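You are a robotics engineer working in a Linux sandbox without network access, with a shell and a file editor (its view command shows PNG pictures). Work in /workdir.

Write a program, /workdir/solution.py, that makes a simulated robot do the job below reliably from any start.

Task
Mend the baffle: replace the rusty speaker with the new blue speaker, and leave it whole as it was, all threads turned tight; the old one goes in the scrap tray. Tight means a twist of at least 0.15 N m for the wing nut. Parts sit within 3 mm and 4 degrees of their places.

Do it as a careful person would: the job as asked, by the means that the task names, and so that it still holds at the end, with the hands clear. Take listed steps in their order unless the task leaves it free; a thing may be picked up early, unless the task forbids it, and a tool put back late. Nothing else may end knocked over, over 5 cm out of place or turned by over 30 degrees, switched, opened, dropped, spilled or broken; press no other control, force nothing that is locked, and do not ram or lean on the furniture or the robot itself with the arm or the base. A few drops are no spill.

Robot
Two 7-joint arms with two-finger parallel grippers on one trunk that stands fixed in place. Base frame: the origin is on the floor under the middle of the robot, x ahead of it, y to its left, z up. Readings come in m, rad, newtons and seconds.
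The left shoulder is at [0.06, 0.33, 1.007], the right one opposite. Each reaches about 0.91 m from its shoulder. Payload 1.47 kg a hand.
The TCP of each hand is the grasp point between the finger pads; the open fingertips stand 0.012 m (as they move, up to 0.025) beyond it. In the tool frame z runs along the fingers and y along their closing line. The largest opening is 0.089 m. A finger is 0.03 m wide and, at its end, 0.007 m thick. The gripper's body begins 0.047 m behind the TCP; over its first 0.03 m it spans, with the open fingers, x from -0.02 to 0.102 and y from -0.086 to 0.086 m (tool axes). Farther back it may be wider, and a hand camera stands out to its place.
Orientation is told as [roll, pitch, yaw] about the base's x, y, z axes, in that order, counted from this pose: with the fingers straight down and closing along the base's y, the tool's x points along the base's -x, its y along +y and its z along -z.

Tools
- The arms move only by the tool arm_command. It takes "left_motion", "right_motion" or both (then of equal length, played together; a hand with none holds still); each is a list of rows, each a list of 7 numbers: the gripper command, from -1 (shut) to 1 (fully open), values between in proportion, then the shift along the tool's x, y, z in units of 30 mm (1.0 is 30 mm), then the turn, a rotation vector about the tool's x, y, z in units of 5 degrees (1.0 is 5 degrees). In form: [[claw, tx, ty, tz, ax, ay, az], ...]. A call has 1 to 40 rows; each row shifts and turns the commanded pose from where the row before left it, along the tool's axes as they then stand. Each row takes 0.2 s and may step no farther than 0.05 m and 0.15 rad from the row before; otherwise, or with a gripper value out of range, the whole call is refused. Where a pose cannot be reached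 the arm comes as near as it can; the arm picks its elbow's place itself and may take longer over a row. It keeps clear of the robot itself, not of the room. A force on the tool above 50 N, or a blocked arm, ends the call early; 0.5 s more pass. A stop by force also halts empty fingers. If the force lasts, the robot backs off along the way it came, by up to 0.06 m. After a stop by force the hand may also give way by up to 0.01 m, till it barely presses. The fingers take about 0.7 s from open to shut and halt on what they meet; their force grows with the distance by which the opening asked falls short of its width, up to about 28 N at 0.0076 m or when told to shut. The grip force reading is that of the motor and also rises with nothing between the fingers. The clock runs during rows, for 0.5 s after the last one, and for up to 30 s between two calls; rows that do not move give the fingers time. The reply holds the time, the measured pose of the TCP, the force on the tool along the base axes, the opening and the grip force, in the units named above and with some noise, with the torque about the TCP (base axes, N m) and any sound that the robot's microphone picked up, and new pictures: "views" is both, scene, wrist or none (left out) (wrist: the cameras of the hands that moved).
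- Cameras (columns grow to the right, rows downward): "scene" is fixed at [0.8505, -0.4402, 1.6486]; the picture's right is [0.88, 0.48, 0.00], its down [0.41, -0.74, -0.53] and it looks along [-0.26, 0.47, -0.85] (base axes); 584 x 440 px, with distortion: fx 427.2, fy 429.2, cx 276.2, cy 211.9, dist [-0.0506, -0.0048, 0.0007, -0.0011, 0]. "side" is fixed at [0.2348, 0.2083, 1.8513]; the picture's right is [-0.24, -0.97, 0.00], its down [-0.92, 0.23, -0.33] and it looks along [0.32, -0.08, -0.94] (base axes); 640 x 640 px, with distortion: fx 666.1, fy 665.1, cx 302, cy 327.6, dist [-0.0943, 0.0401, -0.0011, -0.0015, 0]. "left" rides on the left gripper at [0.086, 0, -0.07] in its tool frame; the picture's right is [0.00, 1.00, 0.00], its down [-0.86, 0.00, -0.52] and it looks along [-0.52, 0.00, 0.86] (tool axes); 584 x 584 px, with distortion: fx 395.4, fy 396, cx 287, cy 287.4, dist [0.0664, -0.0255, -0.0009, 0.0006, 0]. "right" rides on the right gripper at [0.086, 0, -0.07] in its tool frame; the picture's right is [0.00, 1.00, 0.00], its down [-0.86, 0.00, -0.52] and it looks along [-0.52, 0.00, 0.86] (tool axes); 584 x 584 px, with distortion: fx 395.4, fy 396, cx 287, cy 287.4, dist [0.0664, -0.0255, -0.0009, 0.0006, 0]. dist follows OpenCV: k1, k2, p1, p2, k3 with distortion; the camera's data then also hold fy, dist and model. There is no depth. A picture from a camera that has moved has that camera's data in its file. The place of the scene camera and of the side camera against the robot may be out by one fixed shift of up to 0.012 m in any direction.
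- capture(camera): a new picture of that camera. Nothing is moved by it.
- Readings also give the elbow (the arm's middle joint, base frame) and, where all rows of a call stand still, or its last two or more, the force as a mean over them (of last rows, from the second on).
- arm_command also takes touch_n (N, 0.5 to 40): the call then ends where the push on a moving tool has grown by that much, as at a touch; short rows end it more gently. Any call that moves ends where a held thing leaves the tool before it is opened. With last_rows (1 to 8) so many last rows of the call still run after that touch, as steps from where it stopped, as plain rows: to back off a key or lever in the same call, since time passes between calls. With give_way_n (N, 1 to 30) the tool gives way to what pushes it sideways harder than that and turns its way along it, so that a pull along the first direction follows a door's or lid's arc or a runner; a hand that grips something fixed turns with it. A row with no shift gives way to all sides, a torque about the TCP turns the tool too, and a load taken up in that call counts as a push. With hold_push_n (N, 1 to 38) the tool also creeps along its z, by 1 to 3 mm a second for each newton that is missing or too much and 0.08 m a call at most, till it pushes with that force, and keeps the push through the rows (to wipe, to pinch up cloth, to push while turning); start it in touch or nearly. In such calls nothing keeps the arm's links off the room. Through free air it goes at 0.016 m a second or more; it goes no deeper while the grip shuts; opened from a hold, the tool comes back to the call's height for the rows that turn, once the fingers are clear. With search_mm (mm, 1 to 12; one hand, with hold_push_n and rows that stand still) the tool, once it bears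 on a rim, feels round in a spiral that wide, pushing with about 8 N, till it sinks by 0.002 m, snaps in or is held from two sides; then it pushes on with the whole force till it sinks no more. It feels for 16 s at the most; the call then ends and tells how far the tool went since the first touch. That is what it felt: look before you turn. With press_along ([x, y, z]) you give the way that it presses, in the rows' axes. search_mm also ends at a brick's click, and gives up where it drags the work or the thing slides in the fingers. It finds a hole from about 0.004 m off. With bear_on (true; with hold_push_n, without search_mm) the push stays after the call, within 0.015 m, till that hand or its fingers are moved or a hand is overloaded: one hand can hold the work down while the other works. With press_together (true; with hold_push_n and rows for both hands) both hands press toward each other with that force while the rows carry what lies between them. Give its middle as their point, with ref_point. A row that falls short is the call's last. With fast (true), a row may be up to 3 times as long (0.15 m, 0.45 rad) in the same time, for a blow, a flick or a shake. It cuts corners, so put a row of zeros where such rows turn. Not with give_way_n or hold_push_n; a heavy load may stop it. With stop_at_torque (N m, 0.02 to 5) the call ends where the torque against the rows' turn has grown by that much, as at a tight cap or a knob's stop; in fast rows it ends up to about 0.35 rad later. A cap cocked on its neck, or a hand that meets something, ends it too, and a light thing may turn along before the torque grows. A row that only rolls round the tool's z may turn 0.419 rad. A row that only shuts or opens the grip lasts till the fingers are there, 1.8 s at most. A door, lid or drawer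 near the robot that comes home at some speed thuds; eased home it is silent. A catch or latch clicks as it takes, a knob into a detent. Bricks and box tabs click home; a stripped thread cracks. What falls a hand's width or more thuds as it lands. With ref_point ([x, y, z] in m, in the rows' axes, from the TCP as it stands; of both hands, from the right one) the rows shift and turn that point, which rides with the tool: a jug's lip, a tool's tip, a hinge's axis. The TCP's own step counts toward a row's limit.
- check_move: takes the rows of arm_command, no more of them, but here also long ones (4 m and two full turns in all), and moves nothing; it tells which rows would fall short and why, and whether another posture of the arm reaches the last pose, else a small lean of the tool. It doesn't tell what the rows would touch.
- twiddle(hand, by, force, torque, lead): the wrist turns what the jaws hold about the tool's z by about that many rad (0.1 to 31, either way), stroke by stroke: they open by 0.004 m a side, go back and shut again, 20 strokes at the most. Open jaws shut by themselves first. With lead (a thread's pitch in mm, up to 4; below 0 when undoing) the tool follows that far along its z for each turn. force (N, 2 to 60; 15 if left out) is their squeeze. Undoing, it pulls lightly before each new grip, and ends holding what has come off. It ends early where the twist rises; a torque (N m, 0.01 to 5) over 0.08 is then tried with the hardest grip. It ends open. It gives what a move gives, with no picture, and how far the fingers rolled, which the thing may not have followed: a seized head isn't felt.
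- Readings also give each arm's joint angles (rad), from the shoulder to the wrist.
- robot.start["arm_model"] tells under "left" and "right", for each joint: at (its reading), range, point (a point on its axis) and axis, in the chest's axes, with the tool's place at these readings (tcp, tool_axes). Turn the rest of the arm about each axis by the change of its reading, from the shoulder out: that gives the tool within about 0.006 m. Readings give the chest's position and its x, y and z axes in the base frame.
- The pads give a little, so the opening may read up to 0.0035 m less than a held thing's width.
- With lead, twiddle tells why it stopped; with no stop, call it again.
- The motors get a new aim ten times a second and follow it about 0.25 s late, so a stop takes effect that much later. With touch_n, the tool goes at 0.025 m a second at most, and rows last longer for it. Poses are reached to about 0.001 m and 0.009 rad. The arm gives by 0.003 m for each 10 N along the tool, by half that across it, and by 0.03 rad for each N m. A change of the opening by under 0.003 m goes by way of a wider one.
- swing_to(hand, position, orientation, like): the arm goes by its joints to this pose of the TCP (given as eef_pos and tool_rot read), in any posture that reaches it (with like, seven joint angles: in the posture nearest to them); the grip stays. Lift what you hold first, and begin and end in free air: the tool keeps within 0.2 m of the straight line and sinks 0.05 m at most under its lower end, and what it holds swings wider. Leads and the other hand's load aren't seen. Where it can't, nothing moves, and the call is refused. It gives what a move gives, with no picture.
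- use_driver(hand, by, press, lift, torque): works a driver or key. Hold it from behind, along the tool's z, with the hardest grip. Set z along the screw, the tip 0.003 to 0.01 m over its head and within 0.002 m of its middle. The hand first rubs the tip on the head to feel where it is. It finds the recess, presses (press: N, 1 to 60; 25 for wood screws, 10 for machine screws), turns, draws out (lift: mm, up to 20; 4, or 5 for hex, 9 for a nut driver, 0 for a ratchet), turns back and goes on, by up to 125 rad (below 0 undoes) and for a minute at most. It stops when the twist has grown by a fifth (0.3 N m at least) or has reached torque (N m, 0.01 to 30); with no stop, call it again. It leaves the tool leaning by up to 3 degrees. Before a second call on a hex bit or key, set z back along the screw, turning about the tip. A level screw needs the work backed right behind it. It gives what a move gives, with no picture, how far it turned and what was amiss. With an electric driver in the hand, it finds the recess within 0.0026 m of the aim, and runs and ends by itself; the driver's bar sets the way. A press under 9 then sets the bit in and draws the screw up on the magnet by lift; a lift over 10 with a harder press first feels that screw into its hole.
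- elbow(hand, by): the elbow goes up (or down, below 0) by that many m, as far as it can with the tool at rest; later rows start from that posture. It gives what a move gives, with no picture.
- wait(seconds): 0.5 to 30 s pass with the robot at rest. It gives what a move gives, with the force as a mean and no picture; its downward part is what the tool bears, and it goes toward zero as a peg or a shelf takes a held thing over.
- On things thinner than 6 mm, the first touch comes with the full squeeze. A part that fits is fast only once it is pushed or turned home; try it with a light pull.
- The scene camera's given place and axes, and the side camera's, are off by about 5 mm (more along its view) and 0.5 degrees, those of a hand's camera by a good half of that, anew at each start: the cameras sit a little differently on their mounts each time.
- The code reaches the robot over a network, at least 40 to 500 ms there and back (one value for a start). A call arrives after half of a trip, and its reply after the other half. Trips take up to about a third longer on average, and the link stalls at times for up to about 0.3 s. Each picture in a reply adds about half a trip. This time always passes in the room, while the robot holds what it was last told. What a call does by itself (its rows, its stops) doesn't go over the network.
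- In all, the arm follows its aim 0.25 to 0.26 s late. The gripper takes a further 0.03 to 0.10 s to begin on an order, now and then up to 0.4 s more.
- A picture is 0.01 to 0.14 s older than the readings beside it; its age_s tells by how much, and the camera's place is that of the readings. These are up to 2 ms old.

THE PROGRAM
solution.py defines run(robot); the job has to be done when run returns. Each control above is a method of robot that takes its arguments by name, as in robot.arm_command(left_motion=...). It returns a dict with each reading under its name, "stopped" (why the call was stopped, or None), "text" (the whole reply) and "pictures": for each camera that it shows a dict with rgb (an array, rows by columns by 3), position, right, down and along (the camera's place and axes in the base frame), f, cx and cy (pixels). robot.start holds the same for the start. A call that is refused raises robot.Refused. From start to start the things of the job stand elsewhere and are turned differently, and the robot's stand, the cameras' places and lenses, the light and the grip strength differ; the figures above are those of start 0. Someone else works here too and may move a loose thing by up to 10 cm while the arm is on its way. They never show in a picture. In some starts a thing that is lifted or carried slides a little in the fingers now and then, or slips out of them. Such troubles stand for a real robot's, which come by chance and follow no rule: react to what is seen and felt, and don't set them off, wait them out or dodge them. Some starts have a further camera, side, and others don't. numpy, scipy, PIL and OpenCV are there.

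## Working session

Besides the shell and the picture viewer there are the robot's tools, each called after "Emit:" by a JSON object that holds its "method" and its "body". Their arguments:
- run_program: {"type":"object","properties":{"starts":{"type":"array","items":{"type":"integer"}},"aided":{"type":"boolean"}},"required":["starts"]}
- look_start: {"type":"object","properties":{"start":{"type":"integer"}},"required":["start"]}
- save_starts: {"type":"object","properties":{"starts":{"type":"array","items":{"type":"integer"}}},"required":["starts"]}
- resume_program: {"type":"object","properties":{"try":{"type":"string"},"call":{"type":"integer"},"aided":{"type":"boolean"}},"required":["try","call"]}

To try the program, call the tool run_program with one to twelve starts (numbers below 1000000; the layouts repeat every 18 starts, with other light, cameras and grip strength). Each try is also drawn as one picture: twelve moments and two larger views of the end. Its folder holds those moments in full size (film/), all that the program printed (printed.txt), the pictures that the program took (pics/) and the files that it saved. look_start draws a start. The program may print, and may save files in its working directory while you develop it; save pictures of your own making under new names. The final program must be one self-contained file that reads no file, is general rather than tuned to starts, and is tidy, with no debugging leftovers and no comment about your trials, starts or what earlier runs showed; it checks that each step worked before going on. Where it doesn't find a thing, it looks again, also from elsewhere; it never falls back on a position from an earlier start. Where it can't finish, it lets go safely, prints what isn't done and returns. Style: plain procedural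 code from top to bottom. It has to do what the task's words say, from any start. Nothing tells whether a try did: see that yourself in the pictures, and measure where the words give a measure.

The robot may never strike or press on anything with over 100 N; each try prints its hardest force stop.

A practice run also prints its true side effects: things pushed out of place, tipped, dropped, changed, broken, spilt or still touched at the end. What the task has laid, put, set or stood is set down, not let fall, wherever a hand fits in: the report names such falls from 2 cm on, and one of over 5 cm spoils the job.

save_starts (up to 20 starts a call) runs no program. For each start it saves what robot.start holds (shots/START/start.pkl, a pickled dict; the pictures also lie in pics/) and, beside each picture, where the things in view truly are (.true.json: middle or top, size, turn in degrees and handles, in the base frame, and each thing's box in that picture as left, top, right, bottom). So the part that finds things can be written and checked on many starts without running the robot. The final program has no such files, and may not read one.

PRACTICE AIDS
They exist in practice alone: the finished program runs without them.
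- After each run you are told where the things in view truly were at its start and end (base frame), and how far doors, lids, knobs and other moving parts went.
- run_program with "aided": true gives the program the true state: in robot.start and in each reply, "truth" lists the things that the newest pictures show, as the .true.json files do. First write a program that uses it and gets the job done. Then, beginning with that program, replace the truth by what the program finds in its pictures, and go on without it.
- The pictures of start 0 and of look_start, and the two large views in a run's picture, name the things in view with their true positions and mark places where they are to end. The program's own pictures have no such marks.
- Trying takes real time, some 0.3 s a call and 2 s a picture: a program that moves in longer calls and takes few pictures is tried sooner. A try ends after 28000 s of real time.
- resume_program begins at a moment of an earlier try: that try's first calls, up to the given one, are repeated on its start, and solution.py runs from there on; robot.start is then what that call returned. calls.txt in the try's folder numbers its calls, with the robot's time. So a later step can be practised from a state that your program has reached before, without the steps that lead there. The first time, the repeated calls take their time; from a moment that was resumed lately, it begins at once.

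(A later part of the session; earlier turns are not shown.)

```bash
cd /workdir; for s in 4 6 9; do echo == $s; grep -v "^ *[0-9]*     \." runs/010_start$s/log.txt | cut -c1-170 | awk '/start_nut \(\(-1, -1/{f=1} f' | grep -v "working place" | head -135 | tail -$((s==4?135:45)); done
```

```text
== 4
  846 ===== start_nut ((-1, -1),)
  850   fit board (606.4 103.8 739.8 y6.7 t0.0) agree 0.99 from (606.5 103.8 739.8 y6.7 t0.0) [#402 true 607 104 foot 740 y-83.0 t0]
  858   nut on (-1, -1) (545.6 26.9 777.8 y0.0 t0.0) overlap 0.00 [#406]
  866   nut at (572.3 -5.3 769.8 y96.7 t0.0) overlap 0.87 [#411 true 573 -6 foot 770 y96.0 t0]
  884   nut gap -0.6
  888   nut on (-1, -1) (545.6 26.9 779.7 y96.5 t0.0) overlap 0.80 [#424 true 546 27 foot 780 y96.0 t0]
  961   turned 31.93 None
  964   nut on (-1, -1) (545.6 26.9 775.7 y64.4 t0.0) overlap 0.77 [#452 true 546 27 foot 776 y62.0 t0]
  964 ===== start_nut ((1, 1),)
  970   fit board (606.4 104.0 739.8 y6.6 t0.0) agree 0.99 from (606.4 103.8 739.8 y6.7 t0.0) [#456 true 606 104 foot 740 y-83.0 t0]
  977   nut on (1, 1) (667.2 180.8 777.8 y0.0 t0.0) overlap 0.00 [#460]
  986   nut at (641.4 210.8 769.8 y95.5 t0.0) overlap 0.87 [#465 true 642 211 foot 770 y96.0 t0]
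 1004   nut gap -0.5
 1008   nut on (1, 1) (667.2 180.8 779.3 y97.4 t0.0) overlap 0.80 [#478 true 667 180 foot 780 y96.0 t0]
 1081   turned 31.65 None
 1084   nut on (1, 1) (667.2 180.8 775.5 y82.6 t0.0) overlap 0.78 [#506 true 667 181 foot 776 y81.0 t0]
 1084 ===== start_nut ((-1, 1),)
 1090   fit board (606.4 103.9 739.8 y6.7 t0.0) agree 0.99 from (606.4 104.0 739.8 y6.6 t0.0) [#510 true 606 104 foot 740 y-83.0 t0]
 1097   nut on (-1, 1) (529.5 164.7 777.8 y0.0 t0.0) overlap 0.00 [#514]
 1106   nut at (547.4 201.5 769.8 y100.9 t0.0) overlap 0.86 [#519 true 548 202 foot 770 y101.0 t0]
 1123   nut gap -0.3
 1127   nut on (-1, 1) (529.5 164.7 779.7 y100.5 t0.0) overlap 0.81 [#532 true 530 165 foot 780 y100.0 t0]
 1200   turned 31.82 None
 1204   nut on (-1, 1) (529.5 164.7 775.4 y75.9 t0.0) overlap 0.78 [#560 true 530 165 foot 776 y76.0 t0]
 1204 ===== start_nut ((1, -1),)
 1209   fit board (606.4 104.1 739.8 y6.6 t0.0) agree 1.00 from (606.4 103.9 739.8 y6.7 t0.0) [#564 true 606 104 foot 740 y-83.0 t0]
 1216   nut on (1, -1) (683.2 43.1 777.8 y0.0 t0.0) overlap 0.00 [#568]
 1224   nut at (664.9 7.1 769.8 y97.6 t0.0) overlap 0.88 [#573 true 665 6 foot 770 y98.0 t0]
 1241   nut gap 1.6
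 1246   nut on (1, -1) (683.2 43.1 779.3 y100.5 t0.0) overlap 0.79 [#586 true 683 43 foot 780 y100.0 t0]
 1319   turned 31.89 None
 1322   nut on (1, -1) (683.2 43.1 774.8 y67.3 t0.0) overlap 0.78 [#614 true 683 43 foot 776 y66.0 t0]
 1322 ===== seat_nut ((-1, -1), 0.1, inf)
 1327   fit board (606.2 104.2 739.8 y6.6 t0.0) agree 1.00 from (606.4 104.1 739.8 y6.6 t0.0) [#618 true 606 104 foot 740 y-83.0 t0]
 1334   nut on (-1, -1) (545.3 27.4 775.0 y64.4 t0.0) overlap 0.76 [#622 true 546 27 foot 776 y62.0 t0]
 1361   turned 7.11 stopped in row 4 (left hand): the torque grew by the amount asked; the commanded pose is now the measured one
 1361 ===== seat_nut ((1, 1), 0.1, inf)
 1365   fit board (606.3 103.9 739.8 y6.6 t0.0) agree 1.00 from (606.2 104.2 739.8 y6.6 t0.0) [#637 true 606 104 foot 740 y-83.0 t0]
 1372   nut on (1, 1) (667.2 180.7 775.5 y81.0 t0.0) overlap 0.78 [#641 true 667 181 foot 776 y81.0 t0]
 1394   turned 5.56 stopped in row 8 (left hand): the torque grew by the amount asked; the commanded pose is now the measured one
 1394 ===== seat_nut ((-1, 1), 0.1, inf)
 1399   fit board (606.5 104.3 739.8 y6.6 t0.0) agree 1.00 from (606.3 103.9 739.8 y6.6 t0.0) [#654 true 606 104 foot 740 y-83.0 t0]
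 1406   nut on (-1, 1) (529.7 165.2 775.4 y77.2 t0.0) overlap 0.75 [#658 true 530 165 foot 776 y76.0 t0]
 1432   turned 6.79 stopped in row 4 (left hand): the torque grew by the amount asked; the commanded pose is now the measured one
 1432 ===== seat_nut ((1, -1), 0.1, inf)
 1437   fit board (606.4 104.3 739.8 y6.6 t0.0) agree 1.00 from (606.5 104.3 739.8 y6.6 t0.0) [#673 true 606 104 foot 740 y-83.0 t0]
 1444   nut on (1, -1) (683.2 43.4 775.2 y68.4 t0.0) overlap 0.75 [#677 true 683 43 foot 776 y66.0 t0]
 1465   turned 5.95 stopped in row 10 (left hand): the torque grew by the amount asked; the commanded pose is now the measured one
 1465 ===== seat_nut ((-1, -1), 0.28, inf)
 1470   fit board (606.5 104.2 739.8 y6.6 t0.0) agree 1.00 from (606.4 104.3 739.8 y6.6 t0.0) [#690 true 606 104 foot 740 y-83.0 t0]
 1477   nut on (-1, -1) (545.6 27.4 774.4 y-172.4 t0.0) overlap 0.72 [#694 true 545 27 foot 775 y6.0 t0]
 1487   turned 0.51 stopped in row 7 (left hand): the torque grew by the amount asked; the commanded pose is now the measured one
 1487 ===== seat_nut ((1, 1), 0.28, inf)
 1491   fit board (606.3 104.1 739.8 y6.6 t0.0) agree 1.00 from (606.5 104.2 739.8 y6.6 t0.0) [#703 true 606 104 foot 740 y-83.0 t0]
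 1498   nut on (1, 1) (667.2 180.9 774.8 y114.5 t0.0) overlap 0.77 [#707 true 667 181 foot 775 y114.0 t0]
 1515   turned 1.15 stopped in row 7 (left hand): the torque grew by the amount asked; the commanded pose is now the measured one
 1515 ===== seat_nut ((-1, 1), 0.28, inf)
 1520   fit board (606.4 104.1 739.8 y6.6 t0.0) agree 1.00 from (606.3 104.1 739.8 y6.6 t0.0) [#718 true 606 104 foot 740 y-83.0 t0]
 1527   nut on (-1, 1) (529.6 165.0 774.4 y35.0 t0.0) overlap 0.76 [#722 true 530 165 foot 775 y33.0 t0]
 1538   turned 0.85 stopped in row 9 (left hand): the torque grew by the amount asked; the commanded pose is now the measured one
 1538 ===== seat_nut ((1, -1), 0.28, inf)
 1543   fit board (606.4 104.1 739.8 y6.6 t0.0) agree 1.00 from (606.4 104.1 739.8 y6.6 t0.0) [#731 true 606 104 foot 740 y-83.0 t0]
 1550   nut on (1, -1) (683.2 43.2 774.4 y79.3 t0.0) overlap 0.76 [#735 true 683 43 foot 775 y78.0 t0]
 1565   turned 0.71 stopped in row 7 (left hand): the torque grew by the amount asked; the commanded pose is now the measured one
 1565 ===== seat_nut ((-1, -1), 0.22, 0.4)
 1570   fit board (606.4 104.2 739.8 y6.6 t0.0) agree 1.00 from (606.4 104.1 739.8 y6.6 t0.0) [#746 true 606 104 foot 740 y-83.0 t0]
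 1577   nut on (-1, -1) (545.5 27.4 774.6 y165.3 t0.0) overlap 0.64 [#750 true 545 27 foot 775 y-16.0 t0]
 1585   turned 0.14 stopped in row 5 (left hand): the torque grew by the amount asked; the commanded pose is now the measured one
 1585 ===== seat_nut ((1, 1), 0.22, 0.4)
 1590   fit board (606.4 104.1 739.8 y6.6 t0.0) agree 1.00 from (606.4 104.2 739.8 y6.6 t0.0) [#759 true 606 104 foot 740 y-83.0 t0]
 1597   nut on (1, 1) (667.3 180.9 774.6 y51.4 t0.0) overlap 0.76 [#763 true 667 181 foot 775 y51.0 t0]
 1606   turned 0.42 stopped in row 6 (left hand): the torque grew by the amount asked; the commanded pose is now the measured one
 1606 ===== seat_nut ((1, 1), 0.22, 0.4)
 1611   fit board (606.3 104.1 739.8 y6.6 t0.0) agree 1.00 from (606.4 104.1 739.8 y6.6 t0.0) [#772 true 606 104 foot 740 y-83.0 t0]
 1618   nut on (1, 1) (667.3 180.8 774.6 y-155.2 t0.0) overlap 0.72 [#776 true 667 181 foot 775 y28.0 t0]
 1626   turned 0.04 stopped in row 4 (left hand): the torque grew by the amount asked; the commanded pose is now the measured one
 1626 ===== seat_nut ((-1, 1), 0.22, 0.4)
 1631   fit board (606.7 104.1 739.8 y6.6 t0.0) agree 1.00 from (606.3 104.1 739.8 y6.6 t0.0) [#785 true 606 104 foot 740 y-83.0 t0]
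 1638   nut on (-1, 1) (529.9 165.0 775.2 y-16.0 t0.0) overlap 0.61 [#789 true 530 165 foot 775 y-17.0 t0]
 1646   turned 0.16 stopped in row 5 (left hand): the torque grew by the amount asked; the commanded pose is now the measured one
 1646 ===== seat_nut ((1, -1), 0.22, 0.4)
 1651   fit board (606.6 104.3 739.8 y6.6 t0.0) agree 1.00 from (606.7 104.1 739.8 y6.6 t0.0) [#798 true 606 104 foot 740 y-83.0 t0]
 1658   nut on (1, -1) (683.4 43.4 774.0 y36.1 t0.0) overlap 0.75 [#802 true 683 43 foot 775 y33.0 t0]
 1666   turned 0.20 stopped in row 5 (left hand): the torque grew by the amount asked; the commanded pose is now the measured one
 1666 ===== put_board_back ()
 1671   fit board (606.4 104.4 739.8 y6.6 t0.0) agree 1.00 from (606.6 104.3 739.8 y6.6 t0.0) [#811 true 606 104 foot 740 y-83.0 t0]
 1674   fit board (606.5 104.2 739.8 y6.5 t0.0) agree 0.94 from (606.4 104.4 739.8 y6.6 t0.0) [#814 true 606 104 foot 740 y-83.0 t0]
 1688   fit board (617.7 98.2 739.8 y6.4 t0.0) agree 1.00 from (618.6 98.6 739.8 y7.2 t0.0) [#822 true 618 98 foot 740 y-84.0 t0]
 1688 ===== put_board_back ()
 1691   fit board (617.9 98.3 739.8 y6.3 t0.0) agree 1.00 from (617.7 98.2 739.8 y6.4 t0.0) [#825 true 618 98 foot 740 y-84.0 t0]
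 1694   fit board (617.7 98.3 739.8 y6.3 t0.0) agree 1.00 from (617.9 98.3 739.8 y6.3 t0.0) [#828 true 618 98 foot 740 y-84.0 t0]
 1707   fit board (624.5 95.7 739.8 y6.2 t0.0) agree 1.00 from (625.1 95.5 739.8 y6.9 t0.0) [#836 true 624 95 foot 740 y-84.0 t0]
 1707 ===== put_board_back ()
 1710   fit board (624.4 95.6 739.8 y6.2 t0.0) agree 1.00 from (624.5 95.7 739.8 y6.2 t0.0) [#839 true 624 95 foot 740 y-84.0 t0]
 1713   fit board (624.2 95.7 739.8 y6.2 t0.0) agree 1.00 from (624.4 95.6 739.8 y6.2 t0.0) [#842 true 624 95 foot 740 y-84.0 t0]
 1727   fit board (635.3 89.2 739.8 y6.6 t0.0) agree 1.00 from (635.3 89.2 739.8 y7.6 t0.0) [#850 true 635 89 foot 740 y-83.0 t0]
 1727 ===== put_board_back ()
 1730   fit board (635.3 89.3 739.8 y6.6 t0.0) agree 1.00 from (635.3 89.2 739.8 y6.6 t0.0) [#853 true 635 89 foot 740 y-83.0 t0]
 1733   fit board (634.9 89.4 739.8 y6.6 t0.0) agree 1.00 from (635.3 89.3 739.8 y6.6 t0.0) [#856 true 635 89 foot 740 y-83.0 t0]
 1746   fit board (635.3 89.2 739.8 y6.6 t0.0) agree 1.00 from (634.7 89.7 739.8 y7.2 t0.0) [#864 true 635 89 foot 740 y-83.0 t0]
 1746 ===== put_board_back ()
 1749   fit board (635.2 89.2 739.8 y6.6 t0.0) agree 1.00 from (635.3 89.2 739.8 y6.6 t0.0) [#867 true 635 89 foot 740 y-83.0 t0]
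 1752   fit board (635.6 89.6 739.8 y6.5 t0.0) agree 0.95 from (635.2 89.2 739.8 y6.6 t0.0) [#870 true 635 89 foot 740 y-83.0 t0]
 1765   fit board (635.0 89.2 739.8 y6.5 t0.0) agree 1.00 from (635.3 89.8 739.8 y6.9 t0.0) [#878 true 635 89 foot 740 y-83.0 t0]
 1765 ===== put_board_back ()
 1768   fit board (635.1 89.3 739.8 y6.5 t0.0) agree 1.00 from (635.0 89.2 739.8 y6.5 t0.0) [#881 true 635 89 foot 740 y-83.0 t0]
 1771   fit board (635.2 89.1 739.8 y6.5 t0.0) agree 1.00 from (635.1 89.3 739.8 y6.5 t0.0) [#884 true 635 89 foot 740 y-83.0 t0]
 1784   fit board (635.2 89.4 739.8 y6.5 t0.0) agree 1.00 from (635.4 89.3 739.8 y7.4 t0.0) [#892 true 635 89 foot 740 y-83.0 t0]
 1784 ===== put_board_back ()
 1787   fit board (635.2 89.2 739.8 y6.5 t0.0) agree 1.00 from (635.2 89.4 739.8 y6.5 t0.0) [#895 true 635 89 foot 740 y-83.0 t0]
 1790   fit board (635.2 89.2 739.8 y6.5 t0.0) agree 1.00 from (635.2 89.2 739.8 y6.5 t0.0) [#898 true 635 89 foot 740 y-83.0 t0]
 1802   fit board (635.0 89.3 739.8 y6.5 t0.0) agree 1.00 from (634.9 89.5 739.8 y7.2 t0.0) [#906 true 635 89 foot 740 y-83.0 t0]
== 6
 1677   turned 0.12 stopped in row 5 (left hand): the torque grew by the amount asked; the commanded pose is now the measured one
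 1677 ===== seat_nut ((1, 1), 0.22, 0.4)
 1682   fit board (621.9 128.2 739.9 y-3.3 t0.0) agree 1.00 from (622.2 128.4 739.9 y-3.3 t0.0) [#759 true 623 129 foot 740 y-93.0 t0]
 1690   nut on (1, 1) (695.1 193.4 773.4 y47.0 t0.0) overlap 0.68 [#763 true 696 194 foot 775 y46.0 t0]
 1700   turned 0.42 stopped in row 6 (left hand): the torque grew by the amount asked; the commanded pose is now the measured one
 1700 ===== seat_nut ((1, 1), 0.22, 0.4)
 1705   fit board (622.2 128.4 739.9 y-3.3 t0.0) agree 1.00 from (621.9 128.2 739.9 y-3.3 t0.0) [#772 true 623 129 foot 740 y-93.0 t0]
 1712   nut on (1, 1) (695.4 193.6 773.6 y21.0 t0.0) overlap 0.63 [#776 true 696 194 foot 775 y24.0 t0]
 1721   turned 0.06 stopped in row 4 (left hand): the torque grew by the amount asked; the commanded pose is now the measured one
 1721 ===== seat_nut ((-1, 1), 0.22, 0.4)
 1726   fit board (622.1 128.2 739.9 y-3.3 t0.0) agree 1.00 from (622.2 128.4 739.9 y-3.3 t0.0) [#785 true 623 129 foot 740 y-93.0 t0]
 1733   nut on (-1, 1) (556.9 201.3 774.0 y148.9 t0.0) overlap 0.59 [#789 true 557 202 foot 775 y-31.0 t0]
 1742   turned 0.11 stopped in row 5 (left hand): the torque grew by the amount asked; the commanded pose is now the measured one
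 1742 ===== seat_nut ((1, -1), 0.22, 0.4)
 1747   fit board (622.0 128.4 739.9 y-3.3 t0.0) agree 1.00 from (622.1 128.2 739.9 y-3.3 t0.0) [#798 true 623 129 foot 740 y-93.0 t0]
 1754   nut on (1, -1) (687.2 55.2 773.2 y27.5 t0.0) overlap 0.71 [#802 true 688 55 foot 775 y27.0 t0]
 1763   turned 0.16 stopped in row 5 (left hand): the torque grew by the amount asked; the commanded pose is now the measured one
 1763 ===== put_board_back ()
 1768   fit board (622.2 128.0 739.9 y-3.3 t0.0) agree 1.00 from (622.0 128.3 739.9 y-3.3 t0.0) [#811 true 623 129 foot 740 y-93.0 t0]
 1772   fit board (621.7 128.2 739.9 y-3.3 t0.0) agree 1.00 from (622.2 128.0 739.9 y-3.3 t0.0) [#814 true 623 129 foot 740 y-93.0 t0]
 1787   fit board (663.4 113.7 739.9 y-3.0 t0.0) agree 1.00 from (664.2 112.9 739.9 y-3.4 t0.0) [#822 true 664 114 foot 740 y-93.0 t0]
 1787 ===== put_board_back ()
 1791   fit board (663.6 113.8 739.9 y-3.0 t0.0) agree 1.00 from (663.4 113.7 739.9 y-3.0 t0.0) [#825 true 664 114 foot 740 y-93.0 t0]
 1794   fit board (663.5 113.8 739.9 y-3.1 t0.0) agree 1.00 from (663.6 113.8 739.9 y-3.0 t0.0) [#828 true 664 114 foot 740 y-93.0 t0]
 1808   fit board (675.1 111.0 739.9 y-3.0 t0.0) agree 1.00 from (675.2 110.7 739.9 y-3.1 t0.0) [#836 true 676 111 foot 740 y-93.0 t0]
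 1808 ===== put_board_back ()
 1812   fit board (675.0 110.7 739.9 y-3.0 t0.0) agree 1.00 from (675.1 111.0 739.9 y-3.0 t0.0) [#839 true 676 111 foot 740 y-93.0 t0]
 1815   fit board (675.0 111.0 739.9 y-3.0 t0.0) agree 1.00 from (675.0 110.7 739.9 y-3.0 t0.0) [#842 true 676 111 foot 740 y-93.0 t0]
 1829   fit board (678.5 108.3 739.9 y-3.0 t0.0) agree 1.00 from (678.3 108.5 739.9 y-2.9 t0.0) [#850 true 679 109 foot 740 y-93.0 t0]
 1829 ===== put_board_back ()
 1832   fit board (678.3 108.2 739.9 y-3.0 t0.0) agree 1.00 from (678.5 108.3 739.9 y-3.0 t0.0) [#853 true 679 109 foot 740 y-93.0 t0]
 1836   fit board (678.2 108.2 739.9 y-3.0 t0.0) agree 1.00 from (678.3 108.2 739.9 y-3.0 t0.0) [#856 true 679 109 foot 740 y-93.0 t0]
 1849   fit board (682.2 106.6 739.9 y-3.1 t0.0) agree 1.00 from (682.4 106.1 739.9 y-3.0 t0.0) [#864 true 683 107 foot 740 y-93.0 t0]
 1849 ===== put_board_back ()
 1853   fit board (682.1 106.5 739.9 y-3.1 t0.0) agree 1.00 from (682.2 106.6 739.9 y-3.1 t0.0) [#867 true 683 107 foot 740 y-93.0 t0]
 1856   fit board (681.9 106.6 739.9 y-3.1 t0.0) agree 1.00 from (682.1 106.5 739.9 y-3.1 t0.0) [#870 true 683 107 foot 740 y-93.0 t0]
 1870   fit board (686.7 105.2 739.9 y-3.2 t0.0) agree 1.00 from (686.7 104.9 739.9 y-3.1 t0.0) [#878 true 687 106 foot 740 y-93.0 t0]
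 1870 ===== put_board_back ()
 1873   fit board (686.8 105.2 739.9 y-3.2 t0.0) agree 1.00 from (686.7 105.2 739.9 y-3.2 t0.0) [#881 true 687 106 foot 740 y-93.0 t0]
 1877   fit board (686.7 105.2 739.9 y-3.2 t0.0) agree 1.00 from (686.8 105.2 739.9 y-3.2 t0.0) [#884 true 687 106 foot 740 y-93.0 t0]
 1891   fit board (690.7 102.7 739.9 y-3.3 t0.0) agree 1.00 from (690.7 102.8 739.9 y-3.2 t0.0) [#892 true 691 103 foot 740 y-93.0 t0]
 1891 ===== put_board_back ()
 1895   fit board (690.9 102.7 739.9 y-3.3 t0.0) agree 1.00 from (690.7 102.7 739.9 y-3.3 t0.0) [#895 true 691 103 foot 740 y-93.0 t0]
 1898   fit board (690.8 102.9 739.9 y-3.3 t0.0) agree 1.00 from (690.9 102.7 739.9 y-3.3 t0.0) [#898 true 691 103 foot 740 y-93.0 t0]
 1912   fit board (695.6 101.4 739.9 y-3.2 t0.0) agree 1.00 from (696.6 100.8 739.9 y-3.3 t0.0) [#906 true 696 102 foot 740 y-93.0 t0]
== 9
 1468   turned 0.69 stopped in row 8 (left hand): the torque grew by the amount asked; the commanded pose is now the measured one
 1468 ===== seat_nut ((-1, -1), 0.22, 0.4)
 1472   fit board (623.2 155.5 740.0 y-1.6 t0.0) agree 1.00 from (623.1 155.2 740.0 y-1.7 t0.0) [#748 true 624 155 foot 740 y-92.0 t0]
 1478   nut on (-1, -1) (552.0 88.2 773.9 y-28.2 t0.0) overlap 0.45 [#752 true 553 88 foot 775 y-30.0 t0]
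 1486   turned 0.13 stopped in row 5 (left hand): the torque grew by the amount asked; the commanded pose is now the measured one
 1486 ===== seat_nut ((1, 1), 0.22, 0.4)
 1490   fit board (623.1 155.4 740.0 y-1.7 t0.0) agree 1.00 from (623.2 155.5 740.0 y-1.6 t0.0) [#761 true 624 155 foot 740 y-92.0 t0]
 1497   nut on (1, 1) (694.4 222.7 774.3 y44.0 t0.0) overlap 0.64 [#765 true 695 223 foot 775 y44.0 t0]
 1504   turned 0.36 stopped in row 6 (left hand): the torque grew by the amount asked; the commanded pose is now the measured one
 1504 ===== seat_nut ((-1, 1), 0.22, 0.4)
 1509   fit board (623.1 155.1 740.0 y-1.6 t0.0) agree 1.00 from (623.1 155.4 740.0 y-1.7 t0.0) [#774 true 624 155 foot 740 y-92.0 t0]
 1515   nut on (-1, 1) (555.8 226.4 773.5 y-17.2 t0.0) overlap 0.44 [#778 true 557 227 foot 775 y-18.0 t0]
 1522   turned 0.13 stopped in row 5 (left hand): the torque grew by the amount asked; the commanded pose is now the measured one
 1522 ===== seat_nut ((1, -1), 0.22, 0.4)
 1527   fit board (623.3 155.2 740.0 y-1.6 t0.0) agree 1.00 from (623.1 155.1 740.0 y-1.6 t0.0) [#787 true 624 155 foot 740 y-92.0 t0]
 1533   nut on (1, -1) (690.7 84.0 773.5 y-174.3 t0.0) overlap 0.56 [#791 true 691 84 foot 775 y8.0 t0]
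 1540   turned 0.08 stopped in row 5 (left hand): the torque grew by the amount asked; the commanded pose is now the measured one
 1540 ===== put_board_back ()
 1545   fit board (623.2 155.2 740.0 y-1.7 t0.0) agree 1.00 from (623.3 155.2 740.0 y-1.6 t0.0) [#800 true 624 155 foot 740 y-92.0 t0]
 1547   fit board (623.1 155.3 740.0 y-1.6 t0.0) agree 1.00 from (623.2 155.2 740.0 y-1.7 t0.0) [#803 true 624 155 foot 740 y-92.0 t0]
 1559   fit board (623.3 155.5 740.0 y-1.7 t0.0) agree 1.00 from (622.6 155.1 740.0 y-1.8 t0.0) [#811 true 624 155 foot 740 y-92.0 t0]
 1559 ===== put_board_back ()
 1561   fit board (623.0 155.3 740.0 y-1.7 t0.0) agree 1.00 from (623.3 155.5 740.0 y-1.7 t0.0) [#814 true 624 155 foot 740 y-92.0 t0]
 1564   fit board (623.4 155.4 740.0 y-1.7 t0.0) agree 1.00 from (623.0 155.3 740.0 y-1.7 t0.0) [#817 true 624 155 foot 740 y-92.0 t0]
 1575   fit board (623.4 155.5 740.0 y-1.7 t0.0) agree 1.00 from (622.9 155.5 740.0 y-1.7 t0.0) [#825 true 624 156 foot 740 y-92.0 t0]
 1575 ===== put_board_back ()
 1578   fit board (623.4 155.4 740.0 y-1.7 t0.0) agree 1.00 from (623.4 155.5 740.0 y-1.7 t0.0) [#828 true 624 156 foot 740 y-92.0 t0]
 1580   fit board (623.2 155.5 740.0 y-1.7 t0.0) agree 1.00 from (623.4 155.4 740.0 y-1.7 t0.0) [#831 true 624 156 foot 740 y-92.0 t0]
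 1592   fit board (623.0 155.6 740.0 y-1.7 t0.0) agree 1.00 from (622.7 155.5 740.0 y-1.8 t0.0) [#839 true 624 156 foot 740 y-92.0 t0]
 1592 ===== put_board_back ()
 1595   fit board (623.2 155.5 740.0 y-1.7 t0.0) agree 1.00 from (623.0 155.6 740.0 y-1.7 t0.0) [#842 true 624 156 foot 740 y-92.0 t0]
 1598   fit board (623.2 155.5 740.0 y-1.7 t0.0) agree 1.00 from (623.2 155.5 740.0 y-1.7 t0.0) [#845 true 624 156 foot 740 y-92.0 t0]
 1609   fit board (623.4 155.7 740.0 y-1.7 t0.0) agree 1.00 from (622.9 155.2 740.0 y-1.9 t0.0) [#853 true 624 156 foot 740 y-92.0 t0]
 1609 ===== put_board_back ()
 1612   fit board (623.3 155.4 740.0 y-1.7 t0.0) agree 1.00 from (623.4 155.7 740.0 y-1.7 t0.0) [#856 true 624 156 foot 740 y-92.0 t0]
 1615   fit board (623.4 155.6 740.0 y-1.7 t0.0) agree 1.00 from (623.3 155.4 740.0 y-1.7 t0.0) [#859 true 624 156 foot 740 y-92.0 t0]
 1626   fit board (623.6 155.5 740.0 y-1.7 t0.0) agree 1.00 from (623.1 155.3 740.0 y-1.8 t0.0) [#867 true 624 156 foot 740 y-92.0 t0]
 1626 ===== put_board_back ()
 1629   fit board (623.3 155.7 740.0 y-1.8 t0.0) agree 1.00 from (623.6 155.5 740.0 y-1.7 t0.0) [#870 true 624 156 foot 740 y-92.0 t0]
 1632   fit board (623.3 155.3 740.0 y-1.7 t0.0) agree 1.00 from (623.3 155.7 740.0 y-1.8 t0.0) [#873 true 624 156 foot 740 y-92.0 t0]
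 1643   fit board (623.5 155.6 740.0 y-1.7 t0.0) agree 1.00 from (623.0 155.2 740.0 y-1.8 t0.0) [#881 true 624 156 foot 740 y-92.0 t0]
 1643 ===== put_board_back ()
 1645   fit board (623.2 155.5 740.0 y-1.8 t0.0) agree 1.00 from (623.5 155.6 740.0 y-1.7 t0.0) [#884 true 624 156 foot 740 y-92.0 t0]
 1648   fit board (623.3 155.5 740.0 y-1.7 t0.0) agree 1.00 from (623.2 155.5 740.0 y-1.8 t0.0) [#887 true 624 156 foot 740 y-92.0 t0]
 1659   fit board (623.3 155.6 740.0 y-1.7 t0.0) agree 1.00 from (622.8 155.3 740.0 y-1.8 t0.0) [#895 true 624 156 foot 740 y-92.0 t0]
```

View /workdir/runs/010_start4/film.png

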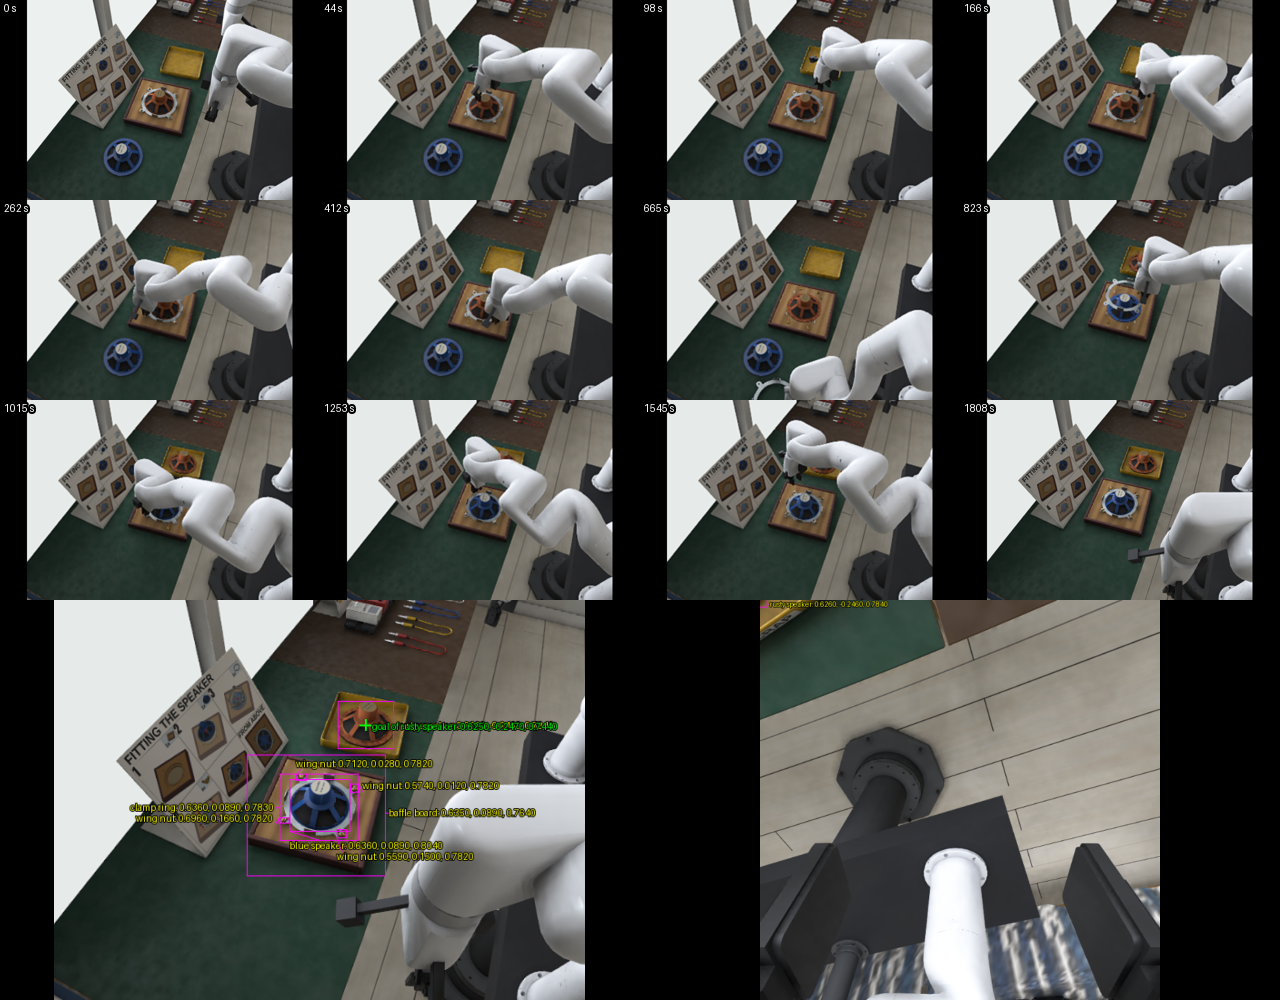

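```bash
cd /workdir; awk '$2=="." && $3>=707 && $3<=782' runs/010_start4/log.txt | cut -c1-175 | grep -v "op 88\|op 89"; awk '$2=="." && $3>=812 && $3<=822' runs/010_start4/log.txt | cut -c1-300;  awk '$2=="." && $3>=812 && $3<=850' runs/010_start6/log.txt | cut -c1-250 | grep "gf [12]"
```

```text
 1501     . 708 l 4 (668.3 180.5 830.1 y-65.3 t0.2) miss [ 1.1 -0.4 -0.1] F [0.6, -0.1, 0.1] T [0.0, -0.01, -0.03] op 36.0 gf 0 j7 -0.75
 1503     . 709 l 6 (667.3 181.6 808.7 y-65.2 t0.2) miss [ 0.1  0.7 -0.1] F [-0.3, -0.7, -0.6] T [-0.04, -0.03, -0.03] op 36.0 gf 0 j7 -0.74
 1504     . 710 l 1 (667.2 181.6 808.7 y-65.7 t0.2) miss [-0.1  0.5 -0.1] F [0.1, 1.2, -0.4] T [0.01, 0.0, 0.02] op 7.3 gf 0 j7 -0.75
 1507     . 711 l 7 (667.4 181.2 809.1 y-112.2 t0.1) miss [0.2 0.3 0.7] F [-0.4, -0.1, 2.8] T [0.01, 0.0, 0.15] op 10.4 gf 6 j7 -1.49
 1511     . 712 l 12 (667.2 180.6 807.9 y84.9 t0.2) miss [-0.  -0.3 -0.5] F [0.0, 0.4, -0.1] T [0.01, 0.02, -0.02] op 7.0 gf 0 j7 1.65
 1514     . 713 l 25 (667.6 180.7 807.8 y31.4 t0.2) miss [ 0.4 -0.2 -0.2] F [0.5, 0.1, -0.2] T [0.0, 0.0, 0.14] op 11.0 gf 8 j7 0.80 stopped in row 7 (left hand): the torque g
 1515     . 714 l 1 (667.6 180.7 807.9 y30.9 t0.2) miss [0.  0.  0.1] F [-0.3, 0.6, -0.4] T [0.04, -0.02, 0.03] op 36.2 gf 0 j7 0.80
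 1517     . 715 l 6 (666.2 179.5 885.0 y30.9 t0.2) miss [-1.4 -1.2  0.2] F [0.1, 0.0, -0.2] T [0.01, 0.0, 0.0] op 36.2 gf 0 j7 0.79
 1523     . 719 l 5 (532.0 165.3 883.8 y-19.4 t0.1) miss [ 2.4  0.3 -1. ] F [0.9, 0.2, 0.2] T [0.02, 0.03, -0.01] op 36.2 gf 0 j7 0.04
 1526     . 720 l 12 (528.4 167.0 828.7 y-19.4 t0.0) miss [-1.2  2.  -1.1] F [-0.1, 0.0, -0.2] T [-0.02, -0.03, 0.0] op 36.2 gf 0 j7 0.05
 1529     . 723 l 4 (529.0 165.8 830.0 y34.8 t0.2) miss [-0.6  0.8  0.6] F [0.2, 0.5, 0.1] T [0.01, -0.01, 0.02] op 36.2 gf 0 j7 0.96
 1531     . 724 l 6 (528.2 164.3 808.6 y35.2 t0.1) miss [-1.4 -0.7  0.2] F [0.9, -0.1, 0.1] T [-0.03, 0.02, 0.02] op 36.2 gf 0 j7 0.97
 1532     . 725 l 1 (528.2 164.4 808.7 y35.2 t0.1) miss [-0.9 -0.3  0.2] F [-0.3, -0.2, 0.2] T [0.0, -0.02, 0.02] op 8.9 gf 0 j7 0.97
 1537     . 726 l 20 (528.8 165.3 808.7 y-31.0 t0.2) miss [-0.8  0.3  0.7] F [0.9, -0.5, 0.7] T [-0.02, 0.03, 0.17] op 8.9 gf 8 j7 -0.12 stopped in row 9 (left hand): the torq
 1538     . 727 l 1 (528.8 165.3 808.8 y-31.6 t0.2) miss [ 0.  -0.   0.1] F [0.4, -0.4, -0.1] T [-0.02, 0.02, 0.0] op 36.0 gf 0 j7 -0.12
 1540     . 728 l 6 (528.3 164.8 885.1 y-31.6 t0.3) miss [-0.5 -0.5  0.3] F [0.9, -0.1, 0.0] T [0.01, 0.04, -0.03] op 36.0 gf 0 j7 -0.16
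 1545     . 732 l 4 (681.3 43.2 885.3 y-24.9 t0.2) miss [-1.9  0.   0.5] F [0.4, -0.2, -0.3] T [-0.03, -0.01, 0.0] op 35.8 gf 0 j7 0.07
 1548     . 733 l 13 (683.8 43.6 830.5 y-24.9 t0.2) miss [0.6 0.4 0.7] F [0.2, 0.8, -0.2] T [0.03, -0.01, -0.01] op 35.8 gf 0 j7 0.08
 1552     . 736 l 6 (683.8 42.5 829.5 y-100.6 t0.3) miss [ 0.6 -0.7 -0.5] F [0.1, -0.7, -0.3] T [-0.01, -0.01, -0.02] op 35.8 gf 0 j7 -1.16
 1554     . 737 l 6 (683.6 42.7 807.1 y-100.5 t0.3) miss [ 0.4 -0.5 -1.3] F [-0.1, -1.0, 0.0] T [-0.03, 0.0, -0.01] op 35.8 gf 0 j7 -1.15
 1556     . 738 l 1 (683.6 42.6 807.3 y-100.5 t0.4) miss [ 0.2 -0.4 -0.6] F [-0.1, 0.2, -0.8] T [0.0, 0.0, 0.03] op 7.5 gf 0 j7 -1.15
 1557     . 739 l 4 (683.5 43.7 808.4 y-123.1 t0.2) miss [0.3 0.5 0.4] F [0.0, 0.6, -0.2] T [0.02, -0.01, 0.12] op 9.9 gf 5 j7 -1.53
 1561     . 740 l 12 (682.2 43.7 808.6 y73.9 t0.2) miss [-1.   0.5  0.6] F [-0.1, -0.3, -0.1] T [0.02, -0.03, 0.02] op 8.9 gf 0 j7 1.67
 1564     . 741 l 25 (683.2 43.2 808.6 y21.4 t0.3) miss [-0.   0.   0.8] F [1.0, -0.8, 0.2] T [-0.07, -0.01, 0.16] op 7.9 gf 8 j7 0.83 stopped in row 7 (left hand): the torque
 1565     . 742 l 1 (683.0 43.7 808.1 y21.1 t0.3) miss [-0.2  0.5 -0.5] F [0.5, 0.3, 0.6] T [0.01, -0.01, -0.03] op 36.2 gf 0 j7 0.83
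 1567     . 743 l 6 (682.1 44.2 884.4 y21.1 t0.2) miss [-1.   0.8 -0.4] F [-0.4, 0.7, -0.5] T [0.04, 0.0, 0.03] op 36.2 gf 0 j7 0.82
 1573     . 747 l 5 (546.0 27.3 885.5 y-31.8 t0.3) miss [ 0.5 -0.1  0.7] F [-0.1, -0.5, 0.1] T [0.02, -0.02, -0.01] op 36.1 gf 0 j7 0.09
 1576     . 748 l 13 (545.7 27.4 830.2 y-31.8 t0.3) miss [ 0.2 -0.   0.4] F [0.8, -0.3, 0.0] T [-0.01, 0.02, 0.0] op 36.1 gf 0 j7 0.11
 1579     . 751 l 2 (545.4 27.5 830.0 y-14.7 t0.1) miss [-0.1  0.1  0.1] F [-0.4, -0.4, 0.5] T [-0.01, -0.01, -0.01] op 36.1 gf 0 j7 0.39
 1581     . 752 l 6 (546.0 26.8 808.6 y-14.8 t0.2) miss [ 0.5 -0.6 -0. ] F [-0.5, 0.0, 0.6] T [0.04, -0.02, -0.01] op 36.1 gf 0 j7 0.39
 1582     . 753 l 1 (545.9 26.9 808.6 y-14.8 t0.1) miss [ 0.2 -0.3 -0. ] F [0.7, -0.2, 0.4] T [0.0, -0.01, 0.05] op 8.4 gf 0 j7 0.39
 1584     . 754 l 16 (545.5 27.2 808.9 y-39.8 t0.4) miss [ 0.  -0.2  0.7] F [-2.2, 1.5, 1.3] T [0.01, -0.04, 0.24] op 10.7 gf 11 j7 -0.02 stopped in row 5 (left hand): the tor
 1585     . 755 l 1 (546.0 26.7 809.1 y-40.2 t0.4) miss [ 0.5 -0.5  0.2] F [0.2, 1.0, -0.2] T [0.01, -0.02, 0.0] op 35.6 gf 0 j7 -0.02
 1587     . 756 l 6 (545.0 26.7 885.1 y-40.2 t0.4) miss [-0.7 -0.3  0.3] F [0.2, -0.2, 0.4] T [-0.02, -0.01, 0.03] op 35.6 gf 0 j7 -0.05
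 1592     . 760 l 4 (669.1 182.5 885.0 y-14.0 t0.2) miss [1.8 1.6 0.2] F [0.6, 0.1, -0.3] T [-0.01, -0.02, -0.02] op 35.7 gf 0 j7 0.05
 1596     . 761 l 13 (666.7 179.6 830.7 y-14.0 t0.2) miss [-0.6 -1.3  0.9] F [0.7, 0.2, 0.4] T [0.03, 0.01, -0.02] op 35.7 gf 0 j7 0.06
 1600     . 764 l 5 (667.3 180.8 830.3 y51.4 t0.3) miss [-0.  -0.1  0.2] F [0.6, 0.1, -0.4] T [0.01, 0.03, 0.02] op 35.7 gf 0 j7 1.10
 1601     . 765 l 6 (667.0 181.2 808.2 y51.3 t0.3) miss [-0.3  0.3 -0.4] F [0.3, 0.9, 0.2] T [0.0, 0.02, 0.01] op 35.7 gf 0 j7 1.10
 1602     . 766 l 1 (667.0 181.2 808.3 y51.3 t0.3) miss [-0.2  0.2 -0.2] F [0.1, -0.4, 1.0] T [0.03, 0.03, 0.0] op 7.1 gf 0 j7 1.10
 1605     . 767 l 21 (667.8 180.8 808.5 y10.0 t0.2) miss [ 0.5 -0.1  0.3] F [1.0, 0.7, 1.0] T [-0.01, 0.02, 0.13] op 10.4 gf 6 j7 0.45 stopped in row 6 (left hand): the torque
 1606     . 768 l 1 (667.7 180.8 808.4 y9.4 t0.2) miss [-0.1  0.  -0.1] F [-0.3, 0.8, -0.4] T [-0.01, 0.0, 0.03] op 35.7 gf 0 j7 0.44
 1608     . 769 l 6 (669.1 179.4 885.0 y9.4 t0.2) miss [ 1.3 -1.4  0.2] F [0.1, 0.7, -0.5] T [0.02, -0.01, -0.02] op 36.2 gf 0 j7 0.43
 1613     . 773 l 4 (667.9 181.5 882.7 y-13.7 t0.1) miss [ 0.6  0.7 -2.1] F [1.0, -0.5, -0.5] T [0.0, 0.01, -0.02] op 35.7 gf 0 j7 0.05
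 1616     . 774 l 12 (667.9 182.3 830.0 y-13.7 t0.1) miss [0.6 1.5 0.2] F [0.4, 0.4, 0.0] T [0.0, 0.01, 0.0] op 35.7 gf 0 j7 0.05
 1620     . 777 l 4 (666.7 180.8 830.3 y24.9 t0.4) miss [-0.6 -0.   0.4] F [0.4, 0.5, -0.5] T [0.01, 0.01, -0.01] op 35.7 gf 0 j7 0.67
 1622     . 778 l 6 (667.4 180.9 809.9 y24.8 t0.4) miss [0.1 0.1 1.3] F [0.5, -0.3, -0.9] T [-0.01, 0.02, 0.0] op 35.7 gf 0 j7 0.67
 1623     . 779 l 1 (667.4 180.7 810.1 y24.8 t0.4) miss [ 0.1 -0.2  1. ] F [0.3, -0.4, -0.4] T [0.04, -0.03, -0.03] op 7.3 gf 0 j7 0.68
 1625     . 780 l 18 (667.1 180.7 809.9 y5.3 t0.1) miss [-0.2 -0.1  1.7] F [-0.1, -0.9, -0.6] T [-0.02, -0.02, 0.14] op 9.4 gf 4 j7 0.36 stopped in row 4 (left hand): the torq
 1626     . 781 l 1 (667.1 180.6 809.9 y5.1 t0.1) miss [ 0.  -0.1  0. ] F [-0.3, 0.4, 0.1] T [-0.01, 0.0, -0.01] op 35.9 gf 0 j7 0.36
 1628     . 782 l 6 (667.0 179.1 884.3 y5.1 t0.1) miss [-0.1 -1.6 -0.5] F [-0.2, -0.6, 0.6] T [-0.01, 0.02, 0.01] op 35.9 gf 0 j7 0.36
 1673     . 812 l 3 (605.2 105.3 895.6 y-22.6 t0.2) miss [-1.2  0.9  1.8] F [0.0, -1.3, -0.9] T [0.01, 0.0, 0.01] op 88.8 gf 0 j7 0.06
 1678     . 815 l 13 (607.8 103.9 838.4 y-22.7 t0.3) miss [ 1.3 -0.3 -0.4] F [-0.6, -0.1, -0.5] T [-0.02, 0.02, 0.03] op 88.8 gf 0 j7 0.06
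 1680     . 816 l 1 (607.8 103.5 838.3 y-22.5 t0.2) miss [ 0.8 -0.6 -0.4] F [-0.1, -1.5, -0.3] T [0.58, -0.3, 0.28] op 51.6 gf 27 j7 0.07
 1682     . 817 l 11 (620.0 97.6 837.4 y-21.8 t0.0) miss [-20.    9.3  -0.9] F [3.6, -3.9, 0.6] T [0.51, -0.44, 0.2] op 51.6 gf 26 j7 0.08 stopped in row 6 (left hand): the force on the tool changed by as much as was asked; the commanded pose now li
 1684     . 818 l 1 (619.9 97.6 837.4 y-21.7 t0.0) miss [-0.1 -0.   0. ] F [-0.4, -0.1, -0.7] T [-0.05, 0.01, 0.0] op 89.0 gf 0 j7 0.08
 1685     . 819 l 4 (617.3 98.1 885.1 y-21.7 t0.0) miss [-2.7  0.5  0.3] F [0.4, 0.5, -0.1] T [0.01, 0.02, -0.01] op 89.0 gf 0 j7 0.07
 1686     . 820 l 3 (645.9 87.8 939.4 y-22.5 t0.2) miss [-0.4  0.7 -0.4] F [-0.1, 0.3, 0.4] T [-0.02, -0.01, 0.01] op 89.0 gf 0 j7 0.05
 1777     . 816 l 1 (622.6 129.0 839.7 y-19.4 t0.3) miss [0.7 1.1 0.6] F [-0.4, 3.8, 2.2] T [-0.47, 0.15, 0.04] op 51.9 gf 26 j7 0.05
 1781     . 817 l 24 (665.3 114.0 838.6 y-19.6 t0.3) miss [-44.2   9.3  -1.1] F [5.8, -1.2, -0.4] T [-0.57, 0.21, -0.1] op 51.9 gf 26 j7 0.04 stopped in row 14 (left hand): the force on the tool changed by as much as was asked; the commanded pose now
 1800     . 830 l 1 (663.7 114.3 839.3 y-19.9 t0.1) miss [0.1 0.3 0.3] F [-0.3, -0.7, -0.3] T [0.47, -0.16, 0.43] op 51.8 gf 26 j7 0.04
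 1802     . 831 l 13 (675.5 111.4 839.0 y-20.0 t0.0) miss [-33.3   7.   -0.3] F [5.7, -3.1, 0.1] T [0.21, -0.14, 0.0] op 51.8 gf 26 j7 0.04 stopped in row 5 (left hand): the force on the tool changed by as much as was asked; the commanded pose now li
 1821     . 844 l 1 (674.4 111.9 839.9 y-19.4 t0.1) miss [-0.2  1.3  0.5] F [2.3, 1.4, -0.6] T [0.48, -0.22, 0.09] op 51.9 gf 26 j7 0.05
 1823     . 845 l 10 (678.0 109.2 839.8 y-19.3 t0.2) miss [-30.    4.4  -0.1] F [5.3, -1.2, 1.4] T [0.3, -0.23, 0.44] op 51.9 gf 26 j7 0.05 stopped in row 4 (left hand): the force on the tool changed by as much as was asked; the commanded pose now li
```

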